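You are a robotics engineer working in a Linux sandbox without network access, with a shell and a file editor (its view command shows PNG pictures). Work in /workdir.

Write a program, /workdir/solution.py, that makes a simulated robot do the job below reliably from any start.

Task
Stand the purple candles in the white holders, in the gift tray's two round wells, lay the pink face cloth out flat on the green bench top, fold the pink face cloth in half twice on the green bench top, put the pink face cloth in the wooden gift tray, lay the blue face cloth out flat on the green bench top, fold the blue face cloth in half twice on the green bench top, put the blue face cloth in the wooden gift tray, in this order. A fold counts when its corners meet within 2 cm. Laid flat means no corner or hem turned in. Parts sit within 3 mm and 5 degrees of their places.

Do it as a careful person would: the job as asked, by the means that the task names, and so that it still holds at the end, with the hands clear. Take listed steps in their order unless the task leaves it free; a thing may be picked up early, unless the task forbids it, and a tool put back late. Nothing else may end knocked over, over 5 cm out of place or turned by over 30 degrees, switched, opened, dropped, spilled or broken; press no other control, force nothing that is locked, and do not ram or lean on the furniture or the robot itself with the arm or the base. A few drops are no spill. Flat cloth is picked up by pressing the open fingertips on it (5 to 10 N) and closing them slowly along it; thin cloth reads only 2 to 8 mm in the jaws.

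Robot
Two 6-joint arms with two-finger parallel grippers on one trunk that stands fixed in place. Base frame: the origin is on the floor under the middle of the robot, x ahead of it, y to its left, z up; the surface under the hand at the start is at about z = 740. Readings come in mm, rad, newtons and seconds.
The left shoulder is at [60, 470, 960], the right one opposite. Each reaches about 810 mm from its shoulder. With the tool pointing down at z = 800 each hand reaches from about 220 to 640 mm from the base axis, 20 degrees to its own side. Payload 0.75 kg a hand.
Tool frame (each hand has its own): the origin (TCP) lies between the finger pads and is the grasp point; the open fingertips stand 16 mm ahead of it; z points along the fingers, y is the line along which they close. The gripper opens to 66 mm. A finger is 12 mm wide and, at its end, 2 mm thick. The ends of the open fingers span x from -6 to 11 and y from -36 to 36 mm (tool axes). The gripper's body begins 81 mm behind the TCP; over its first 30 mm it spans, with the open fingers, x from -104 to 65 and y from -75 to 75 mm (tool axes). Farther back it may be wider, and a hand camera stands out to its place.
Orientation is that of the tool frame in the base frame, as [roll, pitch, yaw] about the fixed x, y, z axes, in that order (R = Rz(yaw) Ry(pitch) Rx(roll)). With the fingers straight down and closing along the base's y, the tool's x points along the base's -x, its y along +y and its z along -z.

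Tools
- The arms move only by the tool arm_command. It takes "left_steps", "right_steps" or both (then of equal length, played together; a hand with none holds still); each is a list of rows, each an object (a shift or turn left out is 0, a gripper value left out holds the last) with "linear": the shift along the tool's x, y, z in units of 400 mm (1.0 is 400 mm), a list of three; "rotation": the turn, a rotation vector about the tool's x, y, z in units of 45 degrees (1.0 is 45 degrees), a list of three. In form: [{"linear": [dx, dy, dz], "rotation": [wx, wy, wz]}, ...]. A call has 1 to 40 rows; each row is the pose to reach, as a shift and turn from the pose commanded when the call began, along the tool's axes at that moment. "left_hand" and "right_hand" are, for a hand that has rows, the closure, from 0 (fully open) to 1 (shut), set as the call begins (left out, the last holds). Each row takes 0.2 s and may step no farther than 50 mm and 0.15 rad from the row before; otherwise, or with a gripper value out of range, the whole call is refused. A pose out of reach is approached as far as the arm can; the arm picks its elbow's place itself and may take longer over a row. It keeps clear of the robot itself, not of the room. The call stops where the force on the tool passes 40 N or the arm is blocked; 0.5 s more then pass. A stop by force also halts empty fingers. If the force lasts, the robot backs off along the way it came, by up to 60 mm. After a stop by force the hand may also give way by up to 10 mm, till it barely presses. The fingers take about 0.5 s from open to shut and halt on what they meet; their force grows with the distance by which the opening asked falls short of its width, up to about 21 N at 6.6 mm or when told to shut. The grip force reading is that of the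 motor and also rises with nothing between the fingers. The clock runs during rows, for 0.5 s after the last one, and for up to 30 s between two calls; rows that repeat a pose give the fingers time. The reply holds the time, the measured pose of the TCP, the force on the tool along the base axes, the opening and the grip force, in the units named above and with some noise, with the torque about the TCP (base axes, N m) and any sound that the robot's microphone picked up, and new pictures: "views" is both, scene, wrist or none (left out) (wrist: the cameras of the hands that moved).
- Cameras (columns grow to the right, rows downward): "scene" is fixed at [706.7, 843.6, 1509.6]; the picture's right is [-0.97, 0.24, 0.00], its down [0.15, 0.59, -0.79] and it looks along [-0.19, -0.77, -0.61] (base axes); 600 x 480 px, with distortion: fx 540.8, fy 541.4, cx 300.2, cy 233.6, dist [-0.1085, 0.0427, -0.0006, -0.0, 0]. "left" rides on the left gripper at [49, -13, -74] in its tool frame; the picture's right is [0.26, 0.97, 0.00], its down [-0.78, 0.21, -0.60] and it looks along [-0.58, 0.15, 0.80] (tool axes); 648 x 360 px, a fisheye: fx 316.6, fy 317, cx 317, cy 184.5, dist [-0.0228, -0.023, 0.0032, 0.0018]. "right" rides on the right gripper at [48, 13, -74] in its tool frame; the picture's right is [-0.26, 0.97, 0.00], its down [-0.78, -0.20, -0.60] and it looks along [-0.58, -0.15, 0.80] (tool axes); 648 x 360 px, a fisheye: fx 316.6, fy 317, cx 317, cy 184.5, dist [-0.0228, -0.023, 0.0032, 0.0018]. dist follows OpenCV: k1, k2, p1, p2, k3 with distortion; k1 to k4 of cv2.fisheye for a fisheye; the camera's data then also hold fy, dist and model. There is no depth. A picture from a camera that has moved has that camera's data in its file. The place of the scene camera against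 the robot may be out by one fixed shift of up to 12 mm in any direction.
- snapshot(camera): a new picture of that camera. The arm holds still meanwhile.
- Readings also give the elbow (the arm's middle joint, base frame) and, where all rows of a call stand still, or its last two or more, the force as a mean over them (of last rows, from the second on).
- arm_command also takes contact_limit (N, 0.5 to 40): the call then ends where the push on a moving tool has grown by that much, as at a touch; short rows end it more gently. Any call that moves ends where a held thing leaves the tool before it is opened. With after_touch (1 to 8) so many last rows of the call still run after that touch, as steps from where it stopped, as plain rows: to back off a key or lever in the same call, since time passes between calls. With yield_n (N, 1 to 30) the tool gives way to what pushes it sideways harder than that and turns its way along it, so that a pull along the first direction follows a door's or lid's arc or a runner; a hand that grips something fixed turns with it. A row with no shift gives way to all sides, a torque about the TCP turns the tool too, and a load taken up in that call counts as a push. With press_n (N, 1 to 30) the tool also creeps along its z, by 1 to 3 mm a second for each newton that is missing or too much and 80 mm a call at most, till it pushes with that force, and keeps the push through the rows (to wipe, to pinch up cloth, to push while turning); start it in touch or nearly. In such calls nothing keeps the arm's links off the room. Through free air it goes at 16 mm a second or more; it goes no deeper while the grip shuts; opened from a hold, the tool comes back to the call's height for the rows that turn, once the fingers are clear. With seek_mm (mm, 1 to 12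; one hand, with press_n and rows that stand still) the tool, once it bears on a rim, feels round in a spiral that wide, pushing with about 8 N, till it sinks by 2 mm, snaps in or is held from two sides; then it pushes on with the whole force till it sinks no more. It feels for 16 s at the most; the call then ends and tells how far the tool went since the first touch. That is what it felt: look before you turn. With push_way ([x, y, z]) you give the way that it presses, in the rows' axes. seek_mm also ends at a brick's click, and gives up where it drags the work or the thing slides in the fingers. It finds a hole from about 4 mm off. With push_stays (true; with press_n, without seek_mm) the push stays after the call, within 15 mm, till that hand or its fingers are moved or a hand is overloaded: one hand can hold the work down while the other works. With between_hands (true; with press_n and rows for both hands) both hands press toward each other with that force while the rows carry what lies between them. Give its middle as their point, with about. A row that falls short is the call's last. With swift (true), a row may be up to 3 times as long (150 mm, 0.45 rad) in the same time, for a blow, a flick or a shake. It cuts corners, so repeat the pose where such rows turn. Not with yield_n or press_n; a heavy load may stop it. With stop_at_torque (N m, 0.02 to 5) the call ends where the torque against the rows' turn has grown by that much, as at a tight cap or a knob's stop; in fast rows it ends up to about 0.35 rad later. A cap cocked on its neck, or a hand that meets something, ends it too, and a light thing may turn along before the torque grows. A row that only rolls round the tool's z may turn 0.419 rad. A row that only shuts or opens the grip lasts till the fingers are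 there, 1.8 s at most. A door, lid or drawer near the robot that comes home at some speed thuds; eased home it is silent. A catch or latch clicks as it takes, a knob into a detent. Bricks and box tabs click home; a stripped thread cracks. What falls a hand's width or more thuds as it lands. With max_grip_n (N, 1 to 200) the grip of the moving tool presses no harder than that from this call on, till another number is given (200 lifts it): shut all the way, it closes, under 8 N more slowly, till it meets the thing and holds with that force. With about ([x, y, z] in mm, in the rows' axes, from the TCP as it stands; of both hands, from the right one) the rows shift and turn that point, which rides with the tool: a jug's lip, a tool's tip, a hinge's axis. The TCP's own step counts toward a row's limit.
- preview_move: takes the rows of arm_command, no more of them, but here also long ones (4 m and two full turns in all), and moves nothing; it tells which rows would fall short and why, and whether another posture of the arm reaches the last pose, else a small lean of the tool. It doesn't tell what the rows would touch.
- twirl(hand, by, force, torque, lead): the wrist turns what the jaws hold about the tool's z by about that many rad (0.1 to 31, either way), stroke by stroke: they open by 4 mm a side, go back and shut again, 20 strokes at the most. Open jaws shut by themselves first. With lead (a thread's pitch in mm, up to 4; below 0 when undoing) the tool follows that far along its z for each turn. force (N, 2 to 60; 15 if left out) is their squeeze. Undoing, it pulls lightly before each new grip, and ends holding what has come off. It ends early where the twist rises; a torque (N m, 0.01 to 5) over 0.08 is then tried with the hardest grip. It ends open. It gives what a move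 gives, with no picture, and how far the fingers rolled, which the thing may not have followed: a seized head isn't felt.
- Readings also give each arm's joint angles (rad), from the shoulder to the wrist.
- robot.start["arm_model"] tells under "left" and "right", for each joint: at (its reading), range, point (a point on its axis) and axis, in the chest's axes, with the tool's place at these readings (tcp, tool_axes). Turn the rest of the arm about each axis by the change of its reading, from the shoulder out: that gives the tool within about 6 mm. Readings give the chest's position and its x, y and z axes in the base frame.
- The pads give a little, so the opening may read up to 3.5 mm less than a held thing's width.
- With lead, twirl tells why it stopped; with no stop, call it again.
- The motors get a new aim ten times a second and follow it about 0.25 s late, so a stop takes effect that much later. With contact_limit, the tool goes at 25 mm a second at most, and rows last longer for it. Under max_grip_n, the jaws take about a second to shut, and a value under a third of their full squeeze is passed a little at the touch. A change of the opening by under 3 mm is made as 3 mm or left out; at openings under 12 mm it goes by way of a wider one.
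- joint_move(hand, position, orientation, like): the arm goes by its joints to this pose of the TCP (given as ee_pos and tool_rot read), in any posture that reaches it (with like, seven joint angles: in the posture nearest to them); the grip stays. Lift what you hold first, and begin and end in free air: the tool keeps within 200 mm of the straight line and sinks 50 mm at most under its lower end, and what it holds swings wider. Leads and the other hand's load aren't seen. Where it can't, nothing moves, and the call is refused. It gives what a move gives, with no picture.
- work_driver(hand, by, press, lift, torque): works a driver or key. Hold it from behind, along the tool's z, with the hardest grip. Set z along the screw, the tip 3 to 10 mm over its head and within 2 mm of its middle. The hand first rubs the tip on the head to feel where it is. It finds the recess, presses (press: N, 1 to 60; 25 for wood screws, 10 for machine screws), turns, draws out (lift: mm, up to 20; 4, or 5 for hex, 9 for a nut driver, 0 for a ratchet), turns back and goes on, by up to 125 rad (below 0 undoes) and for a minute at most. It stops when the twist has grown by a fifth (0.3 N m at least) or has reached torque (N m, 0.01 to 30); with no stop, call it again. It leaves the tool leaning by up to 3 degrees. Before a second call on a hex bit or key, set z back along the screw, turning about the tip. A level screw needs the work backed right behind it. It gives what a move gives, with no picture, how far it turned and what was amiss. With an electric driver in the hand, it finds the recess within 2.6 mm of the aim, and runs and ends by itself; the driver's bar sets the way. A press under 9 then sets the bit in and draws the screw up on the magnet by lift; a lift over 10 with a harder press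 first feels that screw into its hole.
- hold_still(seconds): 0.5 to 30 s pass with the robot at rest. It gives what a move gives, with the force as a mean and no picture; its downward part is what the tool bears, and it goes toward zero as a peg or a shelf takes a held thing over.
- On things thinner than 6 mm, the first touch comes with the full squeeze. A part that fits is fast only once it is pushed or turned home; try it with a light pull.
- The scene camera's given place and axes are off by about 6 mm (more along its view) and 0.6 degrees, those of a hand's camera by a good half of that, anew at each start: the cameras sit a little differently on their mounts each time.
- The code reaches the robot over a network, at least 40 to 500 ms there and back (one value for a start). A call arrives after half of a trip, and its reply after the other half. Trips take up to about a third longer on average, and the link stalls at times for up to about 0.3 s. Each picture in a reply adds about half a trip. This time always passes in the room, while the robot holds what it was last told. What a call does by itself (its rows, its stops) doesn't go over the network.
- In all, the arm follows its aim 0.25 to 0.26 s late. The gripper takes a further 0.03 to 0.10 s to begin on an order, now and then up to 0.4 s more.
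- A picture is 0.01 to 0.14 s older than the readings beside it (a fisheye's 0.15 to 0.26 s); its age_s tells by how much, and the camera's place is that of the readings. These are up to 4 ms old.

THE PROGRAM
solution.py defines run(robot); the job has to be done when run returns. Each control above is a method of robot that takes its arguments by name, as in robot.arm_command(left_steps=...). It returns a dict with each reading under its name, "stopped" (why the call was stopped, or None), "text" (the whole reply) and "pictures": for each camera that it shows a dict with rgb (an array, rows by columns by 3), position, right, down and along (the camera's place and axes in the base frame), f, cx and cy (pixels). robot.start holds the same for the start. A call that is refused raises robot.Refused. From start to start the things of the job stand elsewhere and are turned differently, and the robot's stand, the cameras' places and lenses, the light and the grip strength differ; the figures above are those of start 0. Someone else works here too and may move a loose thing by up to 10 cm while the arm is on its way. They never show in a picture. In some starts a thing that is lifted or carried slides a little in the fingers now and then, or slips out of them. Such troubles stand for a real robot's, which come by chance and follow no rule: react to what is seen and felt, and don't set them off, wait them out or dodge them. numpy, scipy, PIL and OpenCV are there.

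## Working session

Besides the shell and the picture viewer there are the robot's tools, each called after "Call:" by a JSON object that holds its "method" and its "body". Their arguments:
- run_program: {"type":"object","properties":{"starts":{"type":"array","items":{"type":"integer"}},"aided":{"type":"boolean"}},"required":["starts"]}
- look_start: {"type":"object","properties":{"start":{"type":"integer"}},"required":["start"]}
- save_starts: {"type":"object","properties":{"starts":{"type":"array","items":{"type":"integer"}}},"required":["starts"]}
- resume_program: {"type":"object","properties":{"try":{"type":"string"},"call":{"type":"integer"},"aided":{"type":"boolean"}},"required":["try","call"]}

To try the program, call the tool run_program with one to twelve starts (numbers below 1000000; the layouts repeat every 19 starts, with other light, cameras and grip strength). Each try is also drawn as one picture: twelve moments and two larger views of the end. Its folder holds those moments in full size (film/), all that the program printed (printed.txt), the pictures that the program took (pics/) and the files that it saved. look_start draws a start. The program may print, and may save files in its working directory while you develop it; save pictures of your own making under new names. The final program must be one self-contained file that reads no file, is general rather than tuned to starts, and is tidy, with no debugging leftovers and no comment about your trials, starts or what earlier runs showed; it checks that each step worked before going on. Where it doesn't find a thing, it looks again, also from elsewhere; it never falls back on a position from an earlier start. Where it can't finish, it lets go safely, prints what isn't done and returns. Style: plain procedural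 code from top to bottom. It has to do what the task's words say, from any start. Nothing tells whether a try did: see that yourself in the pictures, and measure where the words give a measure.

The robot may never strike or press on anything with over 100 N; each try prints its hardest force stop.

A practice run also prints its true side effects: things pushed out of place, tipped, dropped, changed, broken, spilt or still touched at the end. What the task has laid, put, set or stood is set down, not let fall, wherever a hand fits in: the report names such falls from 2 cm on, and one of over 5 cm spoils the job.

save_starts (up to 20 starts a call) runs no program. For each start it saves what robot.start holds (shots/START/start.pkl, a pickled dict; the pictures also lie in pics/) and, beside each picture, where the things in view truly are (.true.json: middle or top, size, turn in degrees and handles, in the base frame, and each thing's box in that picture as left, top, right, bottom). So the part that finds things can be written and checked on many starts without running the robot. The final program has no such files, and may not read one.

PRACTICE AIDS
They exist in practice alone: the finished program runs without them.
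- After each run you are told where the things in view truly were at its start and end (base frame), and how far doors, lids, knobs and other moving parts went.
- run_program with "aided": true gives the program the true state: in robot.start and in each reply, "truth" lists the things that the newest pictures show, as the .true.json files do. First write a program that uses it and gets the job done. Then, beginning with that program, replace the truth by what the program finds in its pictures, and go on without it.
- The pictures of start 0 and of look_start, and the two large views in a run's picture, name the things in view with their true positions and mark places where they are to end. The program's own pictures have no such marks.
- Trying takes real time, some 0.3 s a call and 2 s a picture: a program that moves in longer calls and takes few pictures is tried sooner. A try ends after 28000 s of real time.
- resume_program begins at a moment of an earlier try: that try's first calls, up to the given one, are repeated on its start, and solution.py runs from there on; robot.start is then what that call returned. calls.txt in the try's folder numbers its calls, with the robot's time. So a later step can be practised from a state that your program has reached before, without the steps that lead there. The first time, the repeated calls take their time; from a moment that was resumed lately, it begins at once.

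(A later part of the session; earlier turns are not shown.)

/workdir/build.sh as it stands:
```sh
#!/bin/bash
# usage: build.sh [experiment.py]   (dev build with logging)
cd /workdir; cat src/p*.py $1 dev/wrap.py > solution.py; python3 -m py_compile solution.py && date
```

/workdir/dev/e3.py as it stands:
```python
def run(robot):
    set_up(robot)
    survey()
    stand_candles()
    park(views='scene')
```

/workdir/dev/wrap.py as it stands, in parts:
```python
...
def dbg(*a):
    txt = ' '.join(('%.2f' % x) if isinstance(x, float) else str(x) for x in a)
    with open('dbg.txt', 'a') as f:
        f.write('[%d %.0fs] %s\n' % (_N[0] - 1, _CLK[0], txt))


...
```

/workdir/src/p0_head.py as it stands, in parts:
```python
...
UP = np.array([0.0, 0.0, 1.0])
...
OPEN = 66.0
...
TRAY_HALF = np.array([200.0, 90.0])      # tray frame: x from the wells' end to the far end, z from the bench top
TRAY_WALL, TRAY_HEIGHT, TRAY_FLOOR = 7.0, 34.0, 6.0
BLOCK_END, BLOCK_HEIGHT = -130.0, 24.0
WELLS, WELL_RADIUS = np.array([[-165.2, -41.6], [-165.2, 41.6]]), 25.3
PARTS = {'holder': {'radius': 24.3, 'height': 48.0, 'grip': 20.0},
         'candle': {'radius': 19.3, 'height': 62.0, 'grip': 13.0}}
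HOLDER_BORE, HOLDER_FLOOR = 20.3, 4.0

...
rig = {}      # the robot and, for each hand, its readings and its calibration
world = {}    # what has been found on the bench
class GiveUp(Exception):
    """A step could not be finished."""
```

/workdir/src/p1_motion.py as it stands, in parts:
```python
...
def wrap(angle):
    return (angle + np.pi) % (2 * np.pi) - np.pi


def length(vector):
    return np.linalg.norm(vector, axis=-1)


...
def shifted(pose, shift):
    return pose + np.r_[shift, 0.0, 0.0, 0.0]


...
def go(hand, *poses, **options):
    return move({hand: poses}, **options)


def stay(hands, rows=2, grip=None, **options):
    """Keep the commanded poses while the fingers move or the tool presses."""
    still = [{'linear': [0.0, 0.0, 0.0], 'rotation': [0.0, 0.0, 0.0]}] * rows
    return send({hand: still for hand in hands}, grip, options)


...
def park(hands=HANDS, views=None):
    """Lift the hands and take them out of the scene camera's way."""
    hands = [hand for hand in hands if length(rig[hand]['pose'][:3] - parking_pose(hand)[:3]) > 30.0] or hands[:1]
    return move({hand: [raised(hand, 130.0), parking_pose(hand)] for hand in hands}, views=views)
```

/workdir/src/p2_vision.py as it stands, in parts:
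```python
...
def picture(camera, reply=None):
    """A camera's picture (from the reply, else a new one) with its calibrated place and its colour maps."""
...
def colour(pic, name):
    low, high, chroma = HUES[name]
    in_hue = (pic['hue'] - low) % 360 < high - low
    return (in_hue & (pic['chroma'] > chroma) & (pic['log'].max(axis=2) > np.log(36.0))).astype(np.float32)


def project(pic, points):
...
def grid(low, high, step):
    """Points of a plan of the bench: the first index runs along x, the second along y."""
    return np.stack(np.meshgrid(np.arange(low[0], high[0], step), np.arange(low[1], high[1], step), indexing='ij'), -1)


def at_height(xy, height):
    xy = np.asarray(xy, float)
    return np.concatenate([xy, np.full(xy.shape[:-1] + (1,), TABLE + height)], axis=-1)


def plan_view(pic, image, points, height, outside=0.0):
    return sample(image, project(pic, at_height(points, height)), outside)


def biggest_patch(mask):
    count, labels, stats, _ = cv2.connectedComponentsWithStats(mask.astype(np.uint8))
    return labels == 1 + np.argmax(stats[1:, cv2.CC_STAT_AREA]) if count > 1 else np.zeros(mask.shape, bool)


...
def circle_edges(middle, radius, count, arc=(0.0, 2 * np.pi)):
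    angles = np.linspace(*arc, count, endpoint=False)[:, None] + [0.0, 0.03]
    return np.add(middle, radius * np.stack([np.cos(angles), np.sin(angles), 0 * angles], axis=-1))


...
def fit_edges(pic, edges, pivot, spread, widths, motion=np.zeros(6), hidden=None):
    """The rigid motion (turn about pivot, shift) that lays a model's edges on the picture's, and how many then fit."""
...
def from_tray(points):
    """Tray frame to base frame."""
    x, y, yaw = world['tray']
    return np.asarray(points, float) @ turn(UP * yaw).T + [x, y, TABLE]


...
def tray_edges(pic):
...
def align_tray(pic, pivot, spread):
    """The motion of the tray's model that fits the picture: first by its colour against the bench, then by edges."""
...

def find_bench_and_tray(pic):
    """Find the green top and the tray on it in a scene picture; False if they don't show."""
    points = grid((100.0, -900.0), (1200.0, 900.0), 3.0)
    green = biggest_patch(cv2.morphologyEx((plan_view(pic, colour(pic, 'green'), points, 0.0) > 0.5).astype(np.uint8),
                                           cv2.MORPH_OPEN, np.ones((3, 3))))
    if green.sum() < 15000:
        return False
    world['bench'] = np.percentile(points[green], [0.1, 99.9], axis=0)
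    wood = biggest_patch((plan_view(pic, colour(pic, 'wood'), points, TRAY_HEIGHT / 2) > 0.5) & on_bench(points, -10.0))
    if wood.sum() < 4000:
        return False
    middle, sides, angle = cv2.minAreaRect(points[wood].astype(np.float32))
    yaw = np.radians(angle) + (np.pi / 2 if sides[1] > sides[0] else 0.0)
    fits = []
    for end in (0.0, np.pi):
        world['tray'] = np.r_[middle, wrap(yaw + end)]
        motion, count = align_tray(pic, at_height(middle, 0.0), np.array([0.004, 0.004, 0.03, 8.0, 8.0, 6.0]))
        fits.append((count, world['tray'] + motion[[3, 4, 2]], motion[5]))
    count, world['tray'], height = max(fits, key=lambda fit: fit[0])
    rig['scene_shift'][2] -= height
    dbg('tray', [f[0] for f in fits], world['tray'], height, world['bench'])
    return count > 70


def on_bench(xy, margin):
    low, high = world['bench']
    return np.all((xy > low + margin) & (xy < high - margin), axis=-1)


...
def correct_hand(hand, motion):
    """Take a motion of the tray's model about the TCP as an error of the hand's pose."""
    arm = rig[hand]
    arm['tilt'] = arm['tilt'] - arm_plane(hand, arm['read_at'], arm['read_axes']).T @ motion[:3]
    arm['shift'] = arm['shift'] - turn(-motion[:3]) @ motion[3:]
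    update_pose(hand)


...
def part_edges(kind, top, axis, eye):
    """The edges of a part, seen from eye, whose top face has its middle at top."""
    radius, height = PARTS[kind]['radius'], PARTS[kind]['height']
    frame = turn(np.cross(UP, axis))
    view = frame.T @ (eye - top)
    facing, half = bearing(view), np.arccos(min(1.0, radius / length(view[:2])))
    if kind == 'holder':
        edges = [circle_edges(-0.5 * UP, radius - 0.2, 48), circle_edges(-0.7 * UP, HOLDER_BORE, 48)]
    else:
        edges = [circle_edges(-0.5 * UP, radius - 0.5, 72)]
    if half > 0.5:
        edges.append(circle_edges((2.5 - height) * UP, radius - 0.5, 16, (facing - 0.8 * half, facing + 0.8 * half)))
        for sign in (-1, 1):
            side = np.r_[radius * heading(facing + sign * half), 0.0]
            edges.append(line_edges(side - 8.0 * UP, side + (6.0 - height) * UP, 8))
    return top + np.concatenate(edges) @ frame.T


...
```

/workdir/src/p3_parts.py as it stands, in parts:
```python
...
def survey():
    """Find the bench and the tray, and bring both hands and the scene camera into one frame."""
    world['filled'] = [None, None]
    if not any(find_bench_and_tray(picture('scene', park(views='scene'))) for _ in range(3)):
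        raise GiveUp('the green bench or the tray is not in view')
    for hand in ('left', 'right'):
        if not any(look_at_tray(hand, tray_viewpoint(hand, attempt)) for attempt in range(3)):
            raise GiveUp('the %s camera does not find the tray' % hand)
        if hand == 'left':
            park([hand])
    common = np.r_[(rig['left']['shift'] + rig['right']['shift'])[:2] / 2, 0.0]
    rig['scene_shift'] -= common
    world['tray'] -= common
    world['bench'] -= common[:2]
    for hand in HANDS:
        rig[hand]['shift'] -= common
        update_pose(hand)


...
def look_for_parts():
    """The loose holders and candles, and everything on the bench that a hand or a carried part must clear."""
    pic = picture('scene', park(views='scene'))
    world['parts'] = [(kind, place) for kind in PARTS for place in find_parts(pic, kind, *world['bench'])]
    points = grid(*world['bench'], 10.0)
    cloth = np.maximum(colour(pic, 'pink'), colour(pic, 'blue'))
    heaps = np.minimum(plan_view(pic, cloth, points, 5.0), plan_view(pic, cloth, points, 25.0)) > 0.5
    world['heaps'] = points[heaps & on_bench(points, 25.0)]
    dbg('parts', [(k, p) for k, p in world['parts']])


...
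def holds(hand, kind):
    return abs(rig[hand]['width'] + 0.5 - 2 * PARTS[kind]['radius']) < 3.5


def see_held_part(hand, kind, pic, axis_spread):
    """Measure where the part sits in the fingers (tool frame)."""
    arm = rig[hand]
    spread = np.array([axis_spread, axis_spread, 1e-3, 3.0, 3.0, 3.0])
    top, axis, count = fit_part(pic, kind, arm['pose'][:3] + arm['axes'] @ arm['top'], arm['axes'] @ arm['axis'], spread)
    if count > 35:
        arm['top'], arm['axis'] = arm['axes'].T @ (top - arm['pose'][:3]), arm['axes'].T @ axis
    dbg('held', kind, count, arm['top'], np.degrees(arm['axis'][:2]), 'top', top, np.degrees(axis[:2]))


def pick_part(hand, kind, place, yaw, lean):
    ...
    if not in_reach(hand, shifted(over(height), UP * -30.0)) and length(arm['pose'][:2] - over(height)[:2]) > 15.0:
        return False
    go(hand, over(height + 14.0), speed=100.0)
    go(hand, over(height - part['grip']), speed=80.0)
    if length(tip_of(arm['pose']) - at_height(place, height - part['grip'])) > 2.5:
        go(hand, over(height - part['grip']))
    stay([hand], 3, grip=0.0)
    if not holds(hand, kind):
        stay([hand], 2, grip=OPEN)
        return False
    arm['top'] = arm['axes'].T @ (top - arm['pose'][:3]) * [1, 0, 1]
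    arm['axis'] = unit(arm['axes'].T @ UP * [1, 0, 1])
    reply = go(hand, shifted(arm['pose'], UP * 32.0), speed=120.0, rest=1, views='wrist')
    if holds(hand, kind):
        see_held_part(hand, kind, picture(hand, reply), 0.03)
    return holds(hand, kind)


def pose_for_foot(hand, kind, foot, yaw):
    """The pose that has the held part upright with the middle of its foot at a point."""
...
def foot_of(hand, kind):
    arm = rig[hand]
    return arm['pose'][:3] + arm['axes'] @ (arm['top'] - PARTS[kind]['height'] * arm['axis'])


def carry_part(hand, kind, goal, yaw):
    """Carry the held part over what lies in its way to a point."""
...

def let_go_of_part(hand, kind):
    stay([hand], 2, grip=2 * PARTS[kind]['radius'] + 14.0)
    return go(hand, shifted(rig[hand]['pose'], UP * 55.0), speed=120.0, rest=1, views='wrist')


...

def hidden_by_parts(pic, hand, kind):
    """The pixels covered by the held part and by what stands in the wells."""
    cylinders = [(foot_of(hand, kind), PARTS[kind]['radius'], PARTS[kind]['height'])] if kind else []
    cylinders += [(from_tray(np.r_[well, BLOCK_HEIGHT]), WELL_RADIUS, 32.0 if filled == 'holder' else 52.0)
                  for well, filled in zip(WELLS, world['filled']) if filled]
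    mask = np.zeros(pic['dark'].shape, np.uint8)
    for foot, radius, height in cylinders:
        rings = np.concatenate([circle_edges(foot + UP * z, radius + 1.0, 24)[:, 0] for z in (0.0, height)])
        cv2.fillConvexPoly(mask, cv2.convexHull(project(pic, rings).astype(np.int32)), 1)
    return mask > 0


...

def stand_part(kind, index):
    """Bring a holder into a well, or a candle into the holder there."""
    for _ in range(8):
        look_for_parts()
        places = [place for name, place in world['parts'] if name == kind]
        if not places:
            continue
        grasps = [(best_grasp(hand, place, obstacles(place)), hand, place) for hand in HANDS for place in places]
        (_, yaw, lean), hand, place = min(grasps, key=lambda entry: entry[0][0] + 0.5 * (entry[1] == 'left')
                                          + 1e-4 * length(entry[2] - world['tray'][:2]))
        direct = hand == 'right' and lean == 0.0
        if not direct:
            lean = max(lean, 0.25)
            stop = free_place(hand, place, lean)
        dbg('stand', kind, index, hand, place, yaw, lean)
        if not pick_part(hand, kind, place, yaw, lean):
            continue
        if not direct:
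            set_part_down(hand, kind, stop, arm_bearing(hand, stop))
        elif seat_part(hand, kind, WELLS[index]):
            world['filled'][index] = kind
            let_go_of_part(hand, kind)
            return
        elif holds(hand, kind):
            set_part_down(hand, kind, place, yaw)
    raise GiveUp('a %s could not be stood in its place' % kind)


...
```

View /workdir/view/a.png

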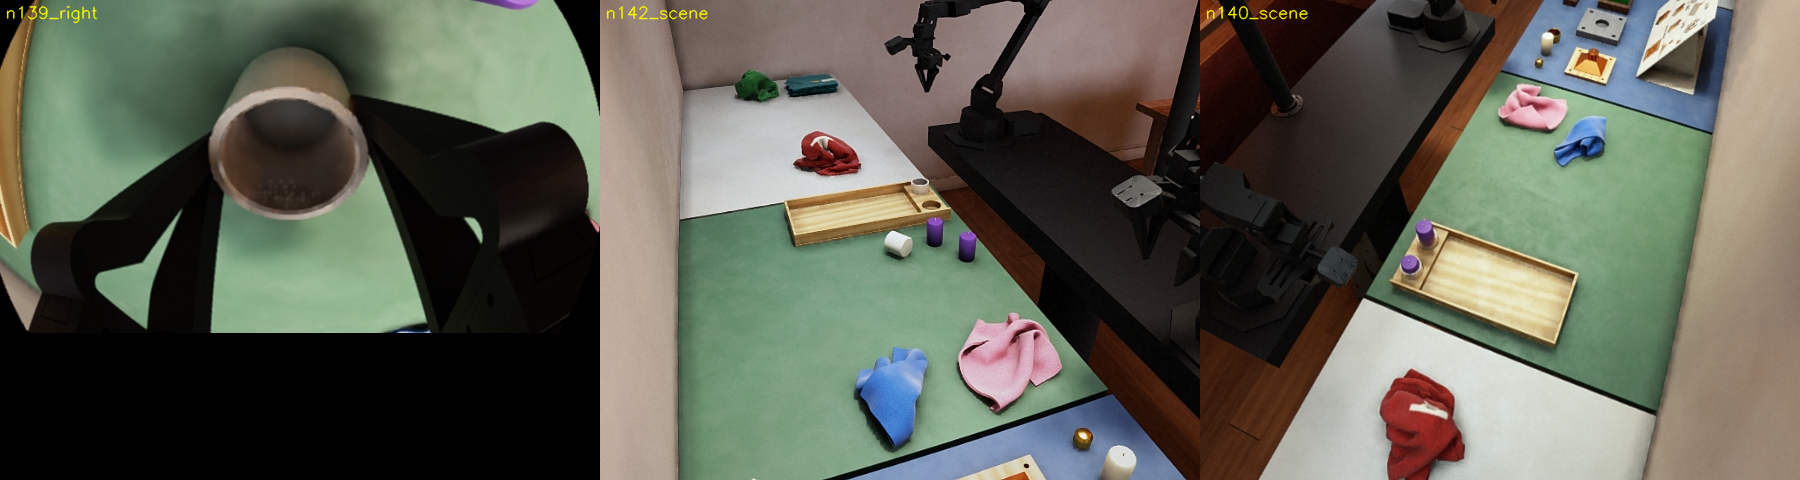

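```bash
cd /workdir; python3 - <<'EOF'
s=open('src/p0_head.py').read()
s=s.replace("""'height': 48.0, 'grip': 20.0}""","""'height': 48.0, 'grip': 25.0}""").replace("""'height': 62.0, 'grip': 13.0}""","""'height': 62.0, 'grip': 21.0}""")
s=s.replace("HOLDER_BORE, HOLDER_FLOOR = 20.3, 4.0","HOLDER_BORE, HOLDER_FLOOR = 20.3, 5.0")
s=s.replace("7.0, 34.0, 6.0","7.0, 34.0, 5.0")
open('src/p0_head.py','w').write(s)

s=open('src/p2_vision.py').read()
s=s.replace("""        edges = [circle_edges(-0.5 * UP, radius - 0.5, 72)]
""","""        edges = [circle_edges(0.0 * UP, radius - 1.4, 24, (facing - 1.1, facing + 1.1)),
                 circle_edges(-1.2 * UP, radius, 40, (facing + 1.5, facing + 2 * np.pi - 1.5))]
""")
open('src/p2_vision.py','w').write(s)

s=open('src/p3_parts.py').read()
a=s.index('def hidden_by_parts'); b=s.index('def stand_part')
new='''def covered_by(pic, cylinders):
    """The pixels covered by upright cylinders, each given by its foot, radius and height."""
    mask = np.zeros(pic['dark'].shape, np.uint8)
    for foot, radius, height in cylinders:
        rings = np.concatenate([circle_edges(foot + UP * z, radius, 24)[:, 0] for z in (0.0, height)])
        cv2.fillConvexPoly(mask, cv2.convexHull(project(pic, rings).astype(np.int32)), 1)
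    return mask > 0


def sight_on_tray(hand, pic, cylinders):
    """Correct the hand's pose by the tray's edges in its picture; False if they aren't where they were."""
    spread = np.array([0.01, 0.01, 0.015, 4.0, 4.0, 2.5])
    cylinders = cylinders + [(from_tray(np.r_[well, BLOCK_HEIGHT]), WELL_RADIUS, 30.0 if filled == 'holder' else 50.0)
                             for well, filled in zip(WELLS, world['filled']) if filled]
    fits = [fit_edges(pic, tray_edges(pic), rig[hand]['pose'][:3], spread, widths, hidden=covered_by(pic, cylinders))
            for widths in ((4, 3, 2), (9, 6, 3, 2), (18, 12, 6, 3, 2))]
    motion, count = max(fits, key=lambda fit: fit[1])
    dbg('sight', [f[1] for f in fits], np.degrees(motion[:3]), motion[3:])
    if count >= 25:
        correct_hand(hand, motion)
    return count >= 25


def sight_on_mouth(hand, kind, reply, mouth):
    """Measure the held part and the rim that it has to pass in one picture; None if the rim doesn't show."""
    see_held_part(hand, kind, picture(hand, reply), 0.015)
    held = [(foot_of(hand, kind), PARTS[kind]['radius'], PARTS[kind]['height'])]
    sight_on_tray(hand, picture(hand, reply), held)
    pic, held = picture(hand, reply), [(foot_of(hand, kind), PARTS[kind]['radius'] - 0.5, PARTS[kind]['height'])]
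    radii = [WELL_RADIUS] if kind == 'holder' else [HOLDER_BORE, PARTS['holder']['radius'] - 0.2]
    edges = np.concatenate([circle_edges(mouth, radius, 140 // len(radii)) for radius in radii])
    fits = [fit_edges(pic, edges, mouth, np.array([1e-3, 1e-3, 1e-3, 2.0, 2.0, 1e-3]), widths, hidden=covered_by(pic, held))
            for widths in ((3, 2, 2), (9, 5, 3, 2))]
    motion, count = max(fits, key=lambda fit: fit[1])
    dbg('mouth', [f[1] for f in fits], motion[3:], 'foot', foot_of(hand, kind) - mouth - motion[3:])
    return mouth + motion[3:] if count >= 14 else None


def seat_part(hand, kind, well):
    """Lower the held part into a well, or into the holder in it, till it is just over the floor there."""
    floor = TRAY_FLOOR if kind == 'holder' else TRAY_FLOOR + HOLDER_FLOOR
    rim = BLOCK_HEIGHT if kind == 'holder' else TRAY_FLOOR + PARTS['holder']['height']
    depth = min(rim - floor, PARTS[kind]['height'] - PARTS[kind]['grip'] - 2.0)
    mouth, yaw = from_tray(np.r_[well, rim]), world['tray'][2]

    def lower_to(gap, **options):
        return go(hand, pose_for_foot(hand, kind, mouth + UP * gap, yaw), **options)

    if not carry_part(hand, kind, mouth + UP * 22.0, yaw):
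        return False
    for _ in range(4):
        sighted = False
        for gap in (16.0, 9.0):
            reply = lower_to(gap, speed=80.0, rest=2, views='wrist')
            if not holds(hand, kind):
                return False
            seen = sight_on_mouth(hand, kind, reply, mouth)
            if seen is not None:
                mouth, sighted = seen, True
        if not sighted:
            return False
        for _ in range(4):
            lower_to(3.5)
            dbg('foot', foot_of(hand, kind) - mouth)
            if length((foot_of(hand, kind) - mouth)[:2]) < 1.0:
                break
        reply = lower_to(-7.0, speed=25.0, rest=1, contact_limit=6.0, views='wrist')
        see_held_part(hand, kind, picture(hand, reply), 0.04)
        dbg('in', foot_of(hand, kind) - mouth)
        if foot_of(hand, kind)[2] < mouth[2] - 3.5:
            lower_to(2.0 - depth, speed=50.0)
            dbg('down', foot_of(hand, kind) - mouth)
            return True
        go(hand, shifted(rig[hand]['pose'], UP * 45.0), speed=120.0)
    return False


def is_seated(hand, kind, well, reply):
    """Whether the part stands upright at its full depth in the picture of the hand that let it go."""
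    foot = from_tray(np.r_[well, TRAY_FLOOR if kind == 'holder' else TRAY_FLOOR + HOLDER_FLOOR])
    sight_on_tray(hand, picture(hand, reply), [(foot + UP * 19.0, WELL_RADIUS, PARTS[kind]['height'] - 19.0)])
    pic, top = picture(hand, reply), foot + UP * PARTS[kind]['height']
    motion, count = fit_edges(pic, part_edges(kind, top, UP, pic['position'])[:-32], top,
                              np.array([0.05, 0.05, 1e-3, 3.0, 3.0, 3.0]), (10, 6, 3, 2))
    dbg('seated', kind, count, np.degrees(motion[:3]), motion[3:])
    return count > 30 and length(motion[3:5]) < 4.5 and abs(motion[5]) < 6.0


'''
s=s[:a]+new+s[b:]
s=s.replace("""    stay([hand], 2, grip=2 * PARTS[kind]['radius'] + 14.0)
    return go(hand, shifted(rig[hand]['pose'], UP * 55.0), speed=120.0, rest=1, views='wrist')""","""    stay([hand], 2, grip=OPEN)
    return go(hand, shifted(rig[hand]['pose'], UP * 70.0), speed=150.0, rest=2, views='wrist')""")
s=s.replace("def let_go_of_part(hand, kind):","def let_go_of_part(hand):").replace("let_go_of_part(hand, kind)","let_go_of_part(hand)")
s=s.replace("""            world['filled'][index] = kind
            let_go_of_part(hand)
            return
""","""            if is_seated(hand, kind, WELLS[index], let_go_of_part(hand)):
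                world['filled'][index] = kind
                return
""")
s=s.replace("""    reply = go(hand, shifted(arm['pose'], UP * 32.0), speed=120.0, rest=1, views='wrist')
    if holds(hand, kind):
        see_held_part(hand, kind, picture(hand, reply), 0.03)
    return holds(hand, kind)""","""    reply = go(hand, shifted(arm['pose'], UP * 36.0), speed=120.0, rest=1, views='wrist')
    if holds(hand, kind):
        see_held_part(hand, kind, picture(hand, reply), 0.02)
    return holds(hand, kind)""")
s=s.replace("""    if count > 35:
        arm['top']""","""    if count > 28:
        arm['top']""")
s=s.replace("""    pic = picture('scene', park(views='scene'))
    world['parts']""","""    pic = picture('scene', park(views='scene'))
    find_tray(pic)
    world['parts']""")
s=s.replace("""    if not any(find_bench_and_tray(picture('scene', park(views='scene'))) for _ in range(3)):
        raise GiveUp('the green bench or the tray is not in view')
""","""    for attempt in itertools.count():
        pic = picture('scene', park(views='scene'))
        if find_bench(pic) and find_tray(pic):
            break
        if attempt == 2:
            raise GiveUp('the green bench or the tray is not in view')
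    rig['scene_shift'][2] -= world['tray_rise']
""")
open('src/p3_parts.py','w').write(s)

s=open('src/p2_vision.py').read()
a=s.index('def find_bench_and_tray'); b=s.index('def on_bench')
new='''def find_bench(pic):
    """Find the green top in a scene picture; False if it doesn't show."""
    points = grid((100.0, -900.0), (1200.0, 900.0), 3.0)
    green = (plan_view(pic, colour(pic, 'green'), points, 0.0) > 0.5).astype(np.uint8)
    green = biggest_patch(cv2.morphologyEx(green, cv2.MORPH_OPEN, np.ones((3, 3))))
    if green.sum() < 15000:
        return False
    world['bench'] = np.percentile(points[green], [0.1, 99.9], axis=0)
    return True


def find_tray(pic):
    """Find the tray in a scene picture; False if it doesn't show."""
    points = grid(world['bench'][0] - 10.0, world['bench'][1] + 10.0, 3.0)
    wood = biggest_patch(plan_view(pic, colour(pic, 'wood'), points, TRAY_HEIGHT / 2) > 0.5)
    if wood.sum() < 2000:
        return False
    middle, sides, angle = cv2.minAreaRect(points[wood].astype(np.float32))
    yaw = np.radians(angle) + (np.pi / 2 if sides[1] > sides[0] else 0.0)
    known, fits = world.get('tray'), []
    for end in (0.0, np.pi):
        if known is None or np.cos(yaw + end - known[2]) > 0.0:
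            world['tray'] = np.r_[middle, wrap(yaw + end)]
            motion, count = align_tray(pic, at_height(middle, 0.0), np.array([0.004, 0.004, 0.03, 8.0, 8.0, 6.0]))
            fits.append((count, world['tray'] + motion[[3, 4, 2]], motion[5]))
    count, found, world['tray_rise'] = max(fits, key=lambda fit: fit[0])
    world['tray'] = found if count > 70 else known
    dbg('tray', [f[0] for f in fits], found, np.degrees(found[2]), world['tray_rise'])
    return count > 70


'''
s=s[:a]+new+s[b:]
open('src/p2_vision.py','w').write(s)
EOF
./build.sh dev/e3.py
```

```text
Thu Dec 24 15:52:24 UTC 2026
```

Call:
{"method": "run_program", "body": {"starts": [0,1,2,3,10,13], "aided": true}}

```text
start 0: the program ran to its end; ended at 192 s after 116 calls; force stops 0; side effects: none; picture: runs/006_start0/film.png
truly, at the start (base frame, mm): white votive holder middle [331.0, 32.0, 764.0], turned -83.0 degrees; purple votive candle middle [387.0, 139.0, 774.0], turned 161.0 degrees; white votive holder middle [456.0, -109.0, 764.0], turned 68.0 degrees; purple votive candle middle [367.0, -56.0, 774.0], turned 115.0 degrees; pink face cloth middle [356.0, 273.0, 757.0], its own corners [[355.0, 360.0, 743.0], [314.0, 243.0, 743.0], [354.0, 227.0, 757.0], [446.0, 385.0, 743.0]], 44% lying open; green bench top top [599.0, -5.0, 740.0], turned -90.0 degrees; wooden gift tray top [526.0, -290.0, 745.0], turned -90.0 degrees; blue face cloth middle [626.0, 234.0, 768.0], its own corners [[625.0, 303.0, 743.0], [617.0, 196.0, 744.0], [596.0, 134.0, 743.0], [679.0, 230.0, 754.0]], 20% lying open; wooden gift tray middle [494.0, -290.0, 757.0], turned -90.0 degrees; lantern knob middle [359.0, 490.0, 754.0], turned 90.0 degrees; cream pillar candle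 middle [359.0, 565.0, 778.0], turned -90.0 degrees; lantern roof middle [519.0, 555.0, 776.0], turned -90.0 degrees
truly, at the end (base frame, mm): white votive holder middle [330.0, -332.0, 769.0], turned -146.0 degrees; purple votive candle middle [330.0, -247.0, 785.0], turned 82.0 degrees; white votive holder middle [329.0, -248.0, 769.0], turned 16.0 degrees; purple votive candle middle [330.0, -332.0, 785.0], turned 61.0 degrees; pink face cloth middle [356.0, 273.0, 757.0], its own corners [[355.0, 360.0, 743.0], [314.0, 243.0, 743.0], [354.0, 227.0, 757.0], [446.0, 385.0, 743.0]], 44% lying open; green bench top top [599.0, -5.0, 740.0], turned -90.0 degrees; wooden gift tray top [527.0, -289.0, 745.0], turned -90.0 degrees; blue face cloth middle [626.0, 234.0, 768.0], its own corners [[625.0, 303.0, 743.0], [617.0, 196.0, 744.0], [596.0, 134.0, 743.0], [679.0, 230.0, 754.0]], 20% lying open; lantern knob middle [359.0, 490.0, 754.0], turned 90.0 degrees; cream pillar candle middle [359.0, 565.0, 778.0], turned -90.0 degrees; wooden gift tray middle [495.0, -289.0, 757.0], turned -90.0 degrees; lantern roof middle [519.0, 555.0, 776.0], turned -90.0 degrees; red t-shirt middle [505.0, -638.0, 771.0], its own corners (two of the hem, then the upper outer ends) [[434.0, -640.0, 741.0], [496.0, -639.0, 742.0], [534.0, -734.0, 741.0], [447.0, -558.0, 746.0]], the middle of its top edge [588.0, -636.0, 743.0], 19% lying open
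real 290 s

start 1: the program ran to its end; ended at 282 s after 185 calls; force stops 11, the hardest at 54 N; side effects: none; picture: runs/006_start1/film.png
truly, at the start (base frame, mm): white votive holder middle [304.0, 125.0, 764.0], turned 178.0 degrees; purple votive candle middle [358.0, -108.0, 774.0], turned 140.0 degrees; white votive holder middle [469.0, -126.0, 764.0], turned -1.0 degrees; purple votive candle middle [313.0, -25.0, 774.0], turned -24.0 degrees; pink face cloth middle [372.0, 292.0, 758.0], its own corners [[366.0, 367.0, 743.0], [330.0, 258.0, 743.0], [375.0, 246.0, 754.0], [463.0, 382.0, 743.0]], 40% lying open; green bench top top [599.0, -5.0, 740.0], turned -90.0 degrees; wooden gift tray top [526.0, -290.0, 745.0], turned -90.0 degrees; blue face cloth middle [604.0, 311.0, 766.0], its own corners [[610.0, 375.0, 743.0], [606.0, 272.0, 743.0], [566.0, 199.0, 747.0], [657.0, 304.0, 768.0]], 25% lying open; lantern knob middle [359.0, 490.0, 754.0], turned 90.0 degrees; cream pillar candle middle [359.0, 565.0, 778.0], turned -90.0 degrees; lantern roof middle [519.0, 555.0, 776.0], turned -90.0 degrees; wooden gift tray middle [494.0, -290.0, 757.0], turned -90.0 degrees
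truly, at the end (base frame, mm): white votive holder middle [476.0, -94.0, 764.0], turned -174.0 degrees; purple votive candle middle [358.0, -108.0, 774.0], turned 140.0 degrees; white votive holder middle [321.0, -405.0, 769.0], turned -27.0 degrees; purple votive candle middle [313.0, -25.0, 774.0], turned -24.0 degrees; pink face cloth middle [372.0, 292.0, 758.0], its own corners [[366.0, 367.0, 743.0], [330.0, 258.0, 743.0], [375.0, 246.0, 754.0], [463.0, 382.0, 743.0]], 40% lying open; green bench top top [599.0, -5.0, 740.0], turned -90.0 degrees; wooden gift tray top [507.0, -329.0, 745.0], turned -80.0 degrees; blue face cloth middle [604.0, 311.0, 766.0], its own corners [[610.0, 375.0, 743.0], [606.0, 272.0, 743.0], [566.0, 199.0, 747.0], [657.0, 304.0, 768.0]], 25% lying open; wooden gift tray middle [476.0, -335.0, 757.0], turned -80.0 degrees; lantern knob middle [359.0, 490.0, 754.0], turned 90.0 degrees; cream pillar candle middle [359.0, 565.0, 778.0], turned -90.0 degrees; lantern roof middle [519.0, 555.0, 776.0], turned -90.0 degrees
Traceback (most recent call last):
  File "solution.py", line 908, in run
    _run(_Proxy(robot))
    ~~~~^^^^^^^^^^^^^^^
  File "solution.py", line 845, in run
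    stand_candles()
    ~~~~~~~~~~~~~^^
  File "solution.py", line 839, in stand_candles
    stand_part(kind, index)
    ~~~~~~~~~~^^^^^^^^^^^^^
  File "solution.py", line 832, in stand_part
    raise GiveUp('a %s could not be stood in its place' % kind)
<run_path>.GiveUp: a holder could not be stood in its place

real 457 s

start 2: the program ran to its end; ended at 118 s after 64 calls; force stops 0; side effects: none; picture: runs/006_start2/film.png
truly, at the start (base frame, mm): white votive holder middle [308.0, 42.0, 764.0], turned 18.0 degrees; purple votive candle middle [405.0, 85.0, 774.0], turned -106.0 degrees; white votive holder middle [488.0, 143.0, 764.0], turned 86.0 degrees; purple votive candle middle [314.0, 142.0, 774.0], turned -60.0 degrees; pink face cloth middle [415.0, 354.0, 757.0], its own corners [[428.0, 440.0, 743.0], [383.0, 326.0, 743.0], [424.0, 343.0, 773.0], [509.0, 442.0, 743.0]], 39% lying open; green bench top top [599.0, 95.0, 740.0], turned -90.0 degrees; wooden gift tray top [526.0, -190.0, 745.0], turned -90.0 degrees; blue face cloth middle [601.0, 400.0, 767.0], its own corners [[591.0, 471.0, 743.0], [598.0, 367.0, 743.0], [560.0, 294.0, 743.0], [654.0, 396.0, 772.0]], 20% lying open; wooden gift tray middle [494.0, -190.0, 757.0], turned -90.0 degrees
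truly, at the end (base frame, mm): white votive holder middle [331.0, -230.0, 769.0], turned -46.0 degrees; purple votive candle middle [405.0, 85.0, 774.0], turned -106.0 degrees; white votive holder middle [329.0, -146.0, 769.0], turned 11.0 degrees; purple votive candle middle [314.0, 142.0, 774.0], turned -60.0 degrees; pink face cloth middle [415.0, 354.0, 757.0], its own corners [[428.0, 440.0, 743.0], [383.0, 326.0, 743.0], [424.0, 343.0, 773.0], [509.0, 442.0, 743.0]], 39% lying open; green bench top top [599.0, 95.0, 740.0], turned -90.0 degrees; wooden gift tray top [526.0, -190.0, 745.0], turned -90.0 degrees; blue face cloth middle [601.0, 400.0, 767.0], its own corners [[591.0, 471.0, 743.0], [598.0, 367.0, 743.0], [560.0, 294.0, 743.0], [654.0, 396.0, 772.0]], 20% lying open; lantern knob middle [359.0, 590.0, 754.0], turned 90.0 degrees; cream pillar candle middle [359.0, 665.0, 778.0], turned -90.0 degrees; red t-shirt middle [505.0, -538.0, 771.0], its own corners (two of the hem, then the upper outer ends) [[434.0, -540.0, 741.0], [496.0, -539.0, 742.0], [534.0, -634.0, 741.0], [447.0, -458.0, 746.0]], the middle of its top edge [588.0, -536.0, 743.0], 19% lying open; lantern roof middle [519.0, 655.0, 776.0], turned -90.0 degrees; wooden gift tray middle [494.0, -189.0, 757.0], turned -90.0 degrees
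Traceback (most recent call last):
  File "solution.py", line 908, in run
    _run(_Proxy(robot))
    ~~~~^^^^^^^^^^^^^^^
  File "solution.py", line 845, in run
    stand_candles()
    ~~~~~~~~~~~~~^^
  File "solution.py", line 839, in stand_candles
    stand_part(kind, index)
    ~~~~~~~~~~^^^^^^^^^^^^^
  File "solution.py", line 832, in stand_part
    raise GiveUp('a %s could not be stood in its place' % kind)
<run_path>.GiveUp: a holder could not be stood in its place

real 183 s

start 3: the program ran to its end; ended at 163 s after 85 calls; force stops 0; side effects: none; picture: runs/006_start3/film.png
truly, at the start (base frame, mm): white votive holder middle [339.0, 60.0, 764.0], turned 62.0 degrees; purple votive candle middle [422.0, -150.0, 774.0], turned -112.0 degrees; white votive holder middle [489.0, 62.0, 764.0], turned 76.0 degrees; purple votive candle middle [436.0, 134.0, 774.0], turned 22.0 degrees; pink face cloth middle [345.0, 267.0, 757.0], its own corners [[334.0, 362.0, 743.0], [309.0, 246.0, 743.0], [345.0, 257.0, 759.0], [432.0, 378.0, 743.0]], 43% lying open; green bench top top [599.0, -5.0, 740.0], turned -90.0 degrees; wooden gift tray top [526.0, -290.0, 745.0], turned -90.0 degrees; blue face cloth middle [621.0, 227.0, 767.0], its own corners [[623.0, 297.0, 743.0], [612.0, 195.0, 745.0], [578.0, 123.0, 743.0], [673.0, 228.0, 748.0]], 20% lying open; wooden gift tray middle [494.0, -290.0, 757.0], turned -90.0 degrees
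truly, at the end (base frame, mm): white votive holder middle [329.0, -333.0, 769.0], turned -4.0 degrees; purple votive candle middle [422.0, -150.0, 774.0], turned -112.0 degrees; white votive holder middle [328.0, -249.0, 769.0], turned 23.0 degrees; purple votive candle middle [436.0, 134.0, 774.0], turned 22.0 degrees; pink face cloth middle [345.0, 267.0, 757.0], its own corners [[334.0, 362.0, 743.0], [309.0, 246.0, 743.0], [345.0, 257.0, 759.0], [432.0, 378.0, 743.0]], 43% lying open; green bench top top [599.0, -5.0, 740.0], turned -90.0 degrees; wooden gift tray top [526.0, -290.0, 745.0], turned -90.0 degrees; blue face cloth middle [621.0, 227.0, 767.0], its own corners [[623.0, 297.0, 743.0], [612.0, 195.0, 745.0], [578.0, 123.0, 743.0], [673.0, 228.0, 748.0]], 20% lying open; lantern knob middle [359.0, 490.0, 754.0], turned 90.0 degrees; cream pillar candle middle [359.0, 565.0, 778.0], turned -90.0 degrees; wooden gift tray middle [494.0, -290.0, 757.0], turned -90.0 degrees; lantern roof middle [519.0, 555.0, 776.0], turned -90.0 degrees; red t-shirt middle [505.0, -638.0, 771.0], its own corners (two of the hem, then the upper outer ends) [[435.0, -639.0, 741.0], [496.0, -639.0, 742.0], [534.0, -734.0, 741.0], [447.0, -558.0, 746.0]], the middle of its top edge [588.0, -636.0, 743.0], 19% lying open
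Traceback (most recent call last):
  File "solution.py", line 908, in run
    _run(_Proxy(robot))
    ~~~~^^^^^^^^^^^^^^^
  File "solution.py", line 845, in run
    stand_candles()
    ~~~~~~~~~~~~~^^
  File "solution.py", line 839, in stand_candles
    stand_part(kind, index)
    ~~~~~~~~~~^^^^^^^^^^^^^
  File "solution.py", line 832, in stand_part
    raise GiveUp('a %s could not be stood in its place' % kind)
<run_path>.GiveUp: a holder could not be stood in its place

real 233 s

start 10: the program ran to its end; ended at 133 s after 73 calls; force stops 0; side effects: none; picture: runs/006_start10/film.png
truly, at the start (base frame, mm): white votive holder middle [519.0, 174.0, 764.0], turned -175.0 degrees; purple votive candle middle [508.0, 54.0, 774.0], turned 124.0 degrees; white votive holder middle [326.0, -73.0, 764.0], turned 160.0 degrees; purple votive candle middle [313.0, 164.0, 774.0], turned -113.0 degrees; pink face cloth middle [397.0, 334.0, 757.0], its own corners [[397.0, 430.0, 743.0], [354.0, 312.0, 743.0], [409.0, 326.0, 773.0], [492.0, 419.0, 743.0]], 40% lying open; green bench top top [599.0, 45.0, 740.0], turned -90.0 degrees; wooden gift tray top [526.0, -240.0, 745.0], turned -90.0 degrees; blue face cloth middle [597.0, 275.0, 766.0], its own corners [[602.0, 346.0, 743.0], [591.0, 242.0, 743.0], [563.0, 161.0, 743.0], [652.0, 270.0, 761.0]], 22% lying open; wooden gift tray middle [494.0, -240.0, 757.0], turned -90.0 degrees; lantern knob middle [359.0, 540.0, 754.0], turned 90.0 degrees; cream pillar candle middle [359.0, 615.0, 778.0], turned -90.0 degrees; lantern roof middle [519.0, 605.0, 776.0], turned -90.0 degrees
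truly, at the end (base frame, mm): white votive holder middle [328.0, -200.0, 769.0], turned 50.0 degrees; purple votive candle middle [508.0, 54.0, 774.0], turned 124.0 degrees; white votive holder middle [328.0, -284.0, 769.0], turned 103.0 degrees; purple votive candle middle [313.0, 164.0, 774.0], turned -113.0 degrees; pink face cloth middle [397.0, 334.0, 757.0], its own corners [[397.0, 430.0, 743.0], [354.0, 312.0, 743.0], [409.0, 326.0, 773.0], [492.0, 419.0, 743.0]], 40% lying open; green bench top top [599.0, 45.0, 740.0], turned -90.0 degrees; wooden gift tray top [526.0, -240.0, 745.0], turned -90.0 degrees; blue face cloth middle [594.0, 276.0, 765.0], its own corners [[602.0, 346.0, 743.0], [591.0, 242.0, 743.0], [562.0, 160.0, 747.0], [651.0, 268.0, 765.0]], 24% lying open; lantern knob middle [359.0, 540.0, 754.0], turned 90.0 degrees; cream pillar candle middle [359.0, 615.0, 778.0], turned -90.0 degrees; brass candle cup middle [359.0, 695.0, 756.0], turned -90.0 degrees; red t-shirt middle [505.0, -588.0, 771.0], its own corners (two of the hem, then the upper outer ends) [[434.0, -590.0, 741.0], [496.0, -589.0, 742.0], [534.0, -684.0, 741.0], [447.0, -508.0, 746.0]], the middle of its top edge [588.0, -586.0, 743.0], 19% lying open; wooden gift tray middle [494.0, -240.0, 757.0], turned -90.0 degrees; lantern roof middle [519.0, 605.0, 776.0], turned -90.0 degrees
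Traceback (most recent call last):
  File "solution.py", line 908, in run
    _run(_Proxy(robot))
    ~~~~^^^^^^^^^^^^^^^
  File "solution.py", line 845, in run
    stand_candles()
    ~~~~~~~~~~~~~^^
  File "solution.py", line 839, in stand_candles
    stand_part(kind, index)
    ~~~~~~~~~~^^^^^^^^^^^^^
  File "solution.py", line 832, in stand_part
    raise GiveUp('a %s could not be stood in its place' % kind)
<run_path>.GiveUp: a holder could not be stood in its place

real 205 s

start 13: the program ran to its end; ended at 242 s after 152 calls; force stops 1, the hardest at 47 N; side effects: none; picture: runs/006_start13/film.png
truly, at the start (base frame, mm): white votive holder middle [372.0, -47.0, 764.0], turned 134.0 degrees; purple votive candle middle [284.0, 117.0, 774.0], turned 56.0 degrees; white votive holder middle [300.0, -142.0, 764.0], turned 2.0 degrees; purple votive candle middle [484.0, 147.0, 774.0], turned -111.0 degrees; pink face cloth middle [402.0, 294.0, 755.0], its own corners [[393.0, 386.0, 743.0], [358.0, 266.0, 743.0], [465.0, 160.0, 743.0], [492.0, 406.0, 743.0]], 53% lying open; green bench top top [599.0, -5.0, 740.0], turned -90.0 degrees; wooden gift tray top [526.0, -290.0, 745.0], turned -90.0 degrees; blue face cloth middle [622.0, 258.0, 767.0], its own corners [[622.0, 326.0, 743.0], [618.0, 224.0, 743.0], [587.0, 146.0, 743.0], [673.0, 263.0, 763.0]], 22% lying open; lantern knob middle [359.0, 490.0, 754.0], turned 90.0 degrees; wooden gift tray middle [494.0, -290.0, 757.0], turned -90.0 degrees; cream pillar candle middle [359.0, 565.0, 778.0], turned -90.0 degrees; lantern roof middle [519.0, 555.0, 776.0], turned -90.0 degrees
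truly, at the end (base frame, mm): white votive holder middle [331.0, -248.0, 769.0], turned 79.0 degrees; purple votive candle middle [331.0, -248.0, 785.0], turned -10.0 degrees; white votive holder middle [330.0, -330.0, 769.0], turned -51.0 degrees; purple votive candle middle [329.0, -330.0, 785.0], turned 173.0 degrees; pink face cloth middle [402.0, 294.0, 755.0], its own corners [[393.0, 386.0, 743.0], [358.0, 266.0, 743.0], [466.0, 161.0, 743.0], [492.0, 406.0, 743.0]], 53% lying open; green bench top top [599.0, -5.0, 740.0], turned -90.0 degrees; wooden gift tray top [526.0, -289.0, 745.0], turned -90.0 degrees; blue face cloth middle [622.0, 258.0, 767.0], its own corners [[622.0, 326.0, 743.0], [618.0, 224.0, 743.0], [587.0, 146.0, 743.0], [673.0, 263.0, 763.0]], 22% lying open; lantern knob middle [359.0, 490.0, 754.0], turned 90.0 degrees; cream pillar candle middle [359.0, 565.0, 778.0], turned -90.0 degrees; brass candle cup middle [359.0, 645.0, 756.0], turned -90.0 degrees; wooden gift tray middle [494.0, -289.0, 757.0], turned -90.0 degrees; lantern roof middle [519.0, 555.0, 776.0], turned -90.0 degrees; red t-shirt middle [505.0, -638.0, 771.0], its own corners (two of the hem, then the upper outer ends) [[435.0, -639.0, 741.0], [496.0, -639.0, 742.0], [534.0, -734.0, 741.0], [447.0, -558.0, 746.0]], the middle of its top edge [588.0, -636.0, 743.0], 19% lying open
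real 364 s
```

```bash
cd /workdir; for s in 0 2 3 10 13 1; do echo == $s; grep "seated\| in \|down\|STOP\|SOUND" runs/006_start$s/dbg.txt | cut -c1-130 | head -22; done
```

```text
== 0
[21 46s] in [-1.4 -0.9 -8.8]
[22 47s] down [ -0.7  -0.4 -16.4]
[24 49s] seated holder 46 [-0.6 -0.6  0. ] [ 0.7 -0.2  1.6]
[35 67s] STOPPED stopped in row 8 (right hand): the force on the tool changed by as much as was asked; the commanded pose now l
[52 94s] STOPPED stopped in row 4 (right hand): the force on the tool changed by as much as was asked; the commanded pose now l
[52 94s] in [2.  1.7 0.4]
[59 102s] STOPPED stopped in row 3 (right hand): the force on the tool changed by as much as was asked; the commanded pose now l
[59 102s] in [3.4 2.8 1.5]
[65 110s] in [ 0.6  0.6 -6. ]
[66 111s] down [ -0.4  -0.3 -15.7]
[68 114s] seated holder 39 [-0.1  0.6  0. ] [-1.9 -1.8  4.5]
[81 135s] in [-2.6  0.7 -7.2]
[82 136s] down [ -0.1   2.  -32.1]
[84 139s] seated candle 49 [ 1.4  2.2 -0. ] [ 1.5 -0.2 -1.1]
[95 157s] STOPPED stopped in row 6 (left hand): the force on the tool changed by as much as was asked; the commanded pose now li
[112 186s] in [-0.7  1.2 -4. ]
[113 187s] down [  0.1   1.1 -35. ]
[115 190s] seated candle 44 [ 1.5  2.  -0. ] [-0.7 -0.9 -1.9]
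== 2
[19 40s] in [ 1.2  0.9 -5.2]
[20 41s] down [  1.7   1.4 -15.7]
[22 44s] seated holder 41 [-1.2 -0.7  0. ] [1.  1.5 2.1]
[33 64s] STOPPED stopped in row 4 (left hand): the force on the tool changed by as much as was asked; the commanded pose now li
[49 92s] STOPPED stopped in row 4 (right hand): the force on the tool changed by as much as was asked; the commanded pose now l
[49 92s] in [ 1.6  1.4 -2. ]
[55 100s] in [ 0.6 -0.3 -6.9]
[56 102s] down [ -0.2   1.5 -15.9]
[58 106s] seated holder 22 [ 2.1 -0.4 -0. ] [ 0.4 -0.7 -6. ]
  File "solution.py", line 908, in run
  File "solution.py", line 845, in run
  File "solution.py", line 839, in stand_candles
  File "solution.py", line 832, in stand_part
    raise GiveUp('a %s could not be stood in its place' % kind)
<run_path>.GiveUp: a holder could not be stood in its place
== 3
[16 34s] STOPPED stopped in row 5 (left hand): the force on the tool changed by as much as was asked; the commanded pose now li
[32 63s] in [-1.1  1.5 -7.9]
[33 64s] down [ -0.6   0.6 -16.6]
[35 68s] seated holder 37 [-1.7  1.2  0. ] [-0.4 -0.5  2.2]
[54 110s] STOPPED stopped in row 9 (right hand): the force on the tool changed by as much as was asked; the commanded pose now l
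[72 142s] STOPPED stopped in row 3 (right hand): the force on the tool changed by as much as was asked; the commanded pose now l
[72 142s] in [ 1.2  1.9 -1.3]
[78 150s] in [ 0.2  0.8 -5.8]
[79 152s] down [ -2.2  -0.8 -17. ]
[81 155s] seated holder 25 [-1.4  4.2 -0. ] [ 0.7 -0.5 -3.6]
  File "solution.py", line 908, in run
  File "solution.py", line 845, in run
  File "solution.py", line 839, in stand_candles
  File "solution.py", line 832, in stand_part
    raise GiveUp('a %s could not be stood in its place' % kind)
<run_path>.GiveUp: a holder could not be stood in its place
== 10
[20 40s] in [-1.1  0.1 -6. ]
[21 42s] down [ -2.5  -1.2 -17. ]
[23 46s] seated holder 54 [-0.8  0.5  0. ] [-1.4 -1.1  1.8]
[34 68s] STOPPED stopped in row 6 (left hand): the force on the tool changed by as much as was asked; the commanded pose now li
[50 97s] STOPPED stopped in row 3 (right hand): the force on the tool changed by as much as was asked; the commanded pose now l
[50 97s] in [1.7 1.8 0.5]
[58 108s] STOPPED stopped in row 4 (right hand): the force on the tool changed by as much as was asked; the commanded pose now l
[58 108s] in [1.6 1.6 1.2]
[64 116s] in [ 0.6  1.3 -6.4]
[65 117s] down [ -1.1  -0.4 -16.5]
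[67 120s] seated holder 51 [0.1 0.6 0. ] [-4.  -2.4  2.9]
  File "solution.py", line 908, in run
  File "solution.py", line 845, in run
  File "solution.py", line 839, in stand_candles
  File "solution.py", line 832, in stand_part
    raise GiveUp('a %s could not be stood in its place' % kind)
<run_path>.GiveUp: a holder could not be stood in its place
== 13
[18 35s] in [-0.1  1.1 -6.8]
[19 36s] down [ -4.   -0.9 -17.8]
[21 39s] seated holder 43 [-0.9  0.1  0. ] [-1.4 -0.2  1.6]
[34 60s] STOPPED stopped in row 4 (right hand): the force on the tool changed by as much as was asked; the commanded pose now l
[34 60s] in [ 2.6  1.2 -2. ]
[42 70s] in [ 1.9 -0.  -3.7]
[43 71s] down [  1.4  -0.4 -17.3]
[45 74s] seated holder 50 [ 0.1 -0.   0. ] [-1.9 -1.7  1.7]
[56 93s] STOPPED stopped in row 7 (left hand): the force on the tool changed by as much as was asked; the commanded pose now li
[71 119s] STOPPED stopped in row 4 (right hand): the force on the tool changed by as much as was asked; the commanded pose now l
[71 119s] in [ 0.7  1.8 -2.8]
[77 126s] STOPPED stopped in row 4 (right hand): the force on the tool changed by as much as was asked; the commanded pose now l
[77 126s] in [ 1.   1.9 -3. ]
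[82 133s] STOPPED stopped in row 4 (right hand): the force on the tool changed by as much as was asked; the commanded pose now l
[82 133s] in [ 3.2  1.4 -2.8]
[90 142s] STOPPED stopped in row 3 (right hand): the force on the tool changed by as much as was asked; the commanded pose now l
[90 142s] in [ 1.7  1.5 -3. ]
[95 151s] STOPPED stopped in row 7 (right hand): the force on the tool changed by as much as was asked; the commanded pose now l
[114 181s] in [-2.4  0.8 -5.6]
[115 183s] STOPPED stopped in row 4 (right hand): the force on the tool passed its limit at 47 N (the readings are from after the
[115 183s] down [ -1.1   1.6 -26. ]
[117 186s] seated candle 37 [ 0.4  2.4 -0. ] [-1.5  0.4 -5.6]
== 1
[20 36s] in [-0.6  1.2 -4.8]
[21 37s] down [  2.3   1.4 -16.1]
[23 40s] seated holder 20 [-0.5  0.4  0. ] [-1.1 -0.5  0.4]
[34 58s] STOPPED stopped in row 4 (left hand): the force on the tool changed by as much as was asked; the commanded pose now li
[49 84s] STOPPED stopped in row 1 (right hand): the force on the tool passed its limit at 40 N (the readings are from after the
[52 86s] STOPPED stopped in row 2 (right hand): the force on the tool changed by as much as was asked; the commanded pose now l
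[52 86s] in [5.1 4.8 8.1]
[58 93s] STOPPED stopped in row 1 (right hand): the force on the tool passed its limit at 40 N (the readings are from after the
[60 95s] STOPPED stopped in row 2 (right hand): the force on the tool changed by as much as was asked; the commanded pose now l
[60 95s] in [2.7 0.5 7.8]
[65 101s] STOPPED stopped in row 2 (right hand): the force on the tool changed by as much as was asked; the commanded pose now l
[65 101s] in [0.6 0.6 7.7]
[70 107s] STOPPED stopped in row 2 (right hand): the force on the tool changed by as much as was asked; the commanded pose now l
[70 107s] in [1.6 0.6 7.7]
[75 115s] STOPPED stopped in row 7 (right hand): the force on the tool changed by as much as was asked; the commanded pose now l
[88 138s] STOPPED stopped in row 4 (right hand): the force on the tool passed its limit at 40 N (the readings are from after the
[90 140s] STOPPED stopped in row 1 (right hand): the force on the tool passed its limit at 42 N (the readings are from after the
[92 142s] STOPPED stopped in row 1 (right hand): the force on the tool passed its limit at 46 N (the readings are from after the
[93 143s] STOPPED stopped in row 3 (right hand): the force on the tool changed by as much as was asked; the commanded pose now l
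[93 143s] in [ 7.4  1.7 17.1]
[97 148s] STOPPED stopped in row 1 (right hand): the force on the tool passed its limit at 46 N (the readings are from after the
[100 151s] STOPPED stopped in row 1 (right hand): the force on the tool passed its limit at 54 N (the readings are from after the
```

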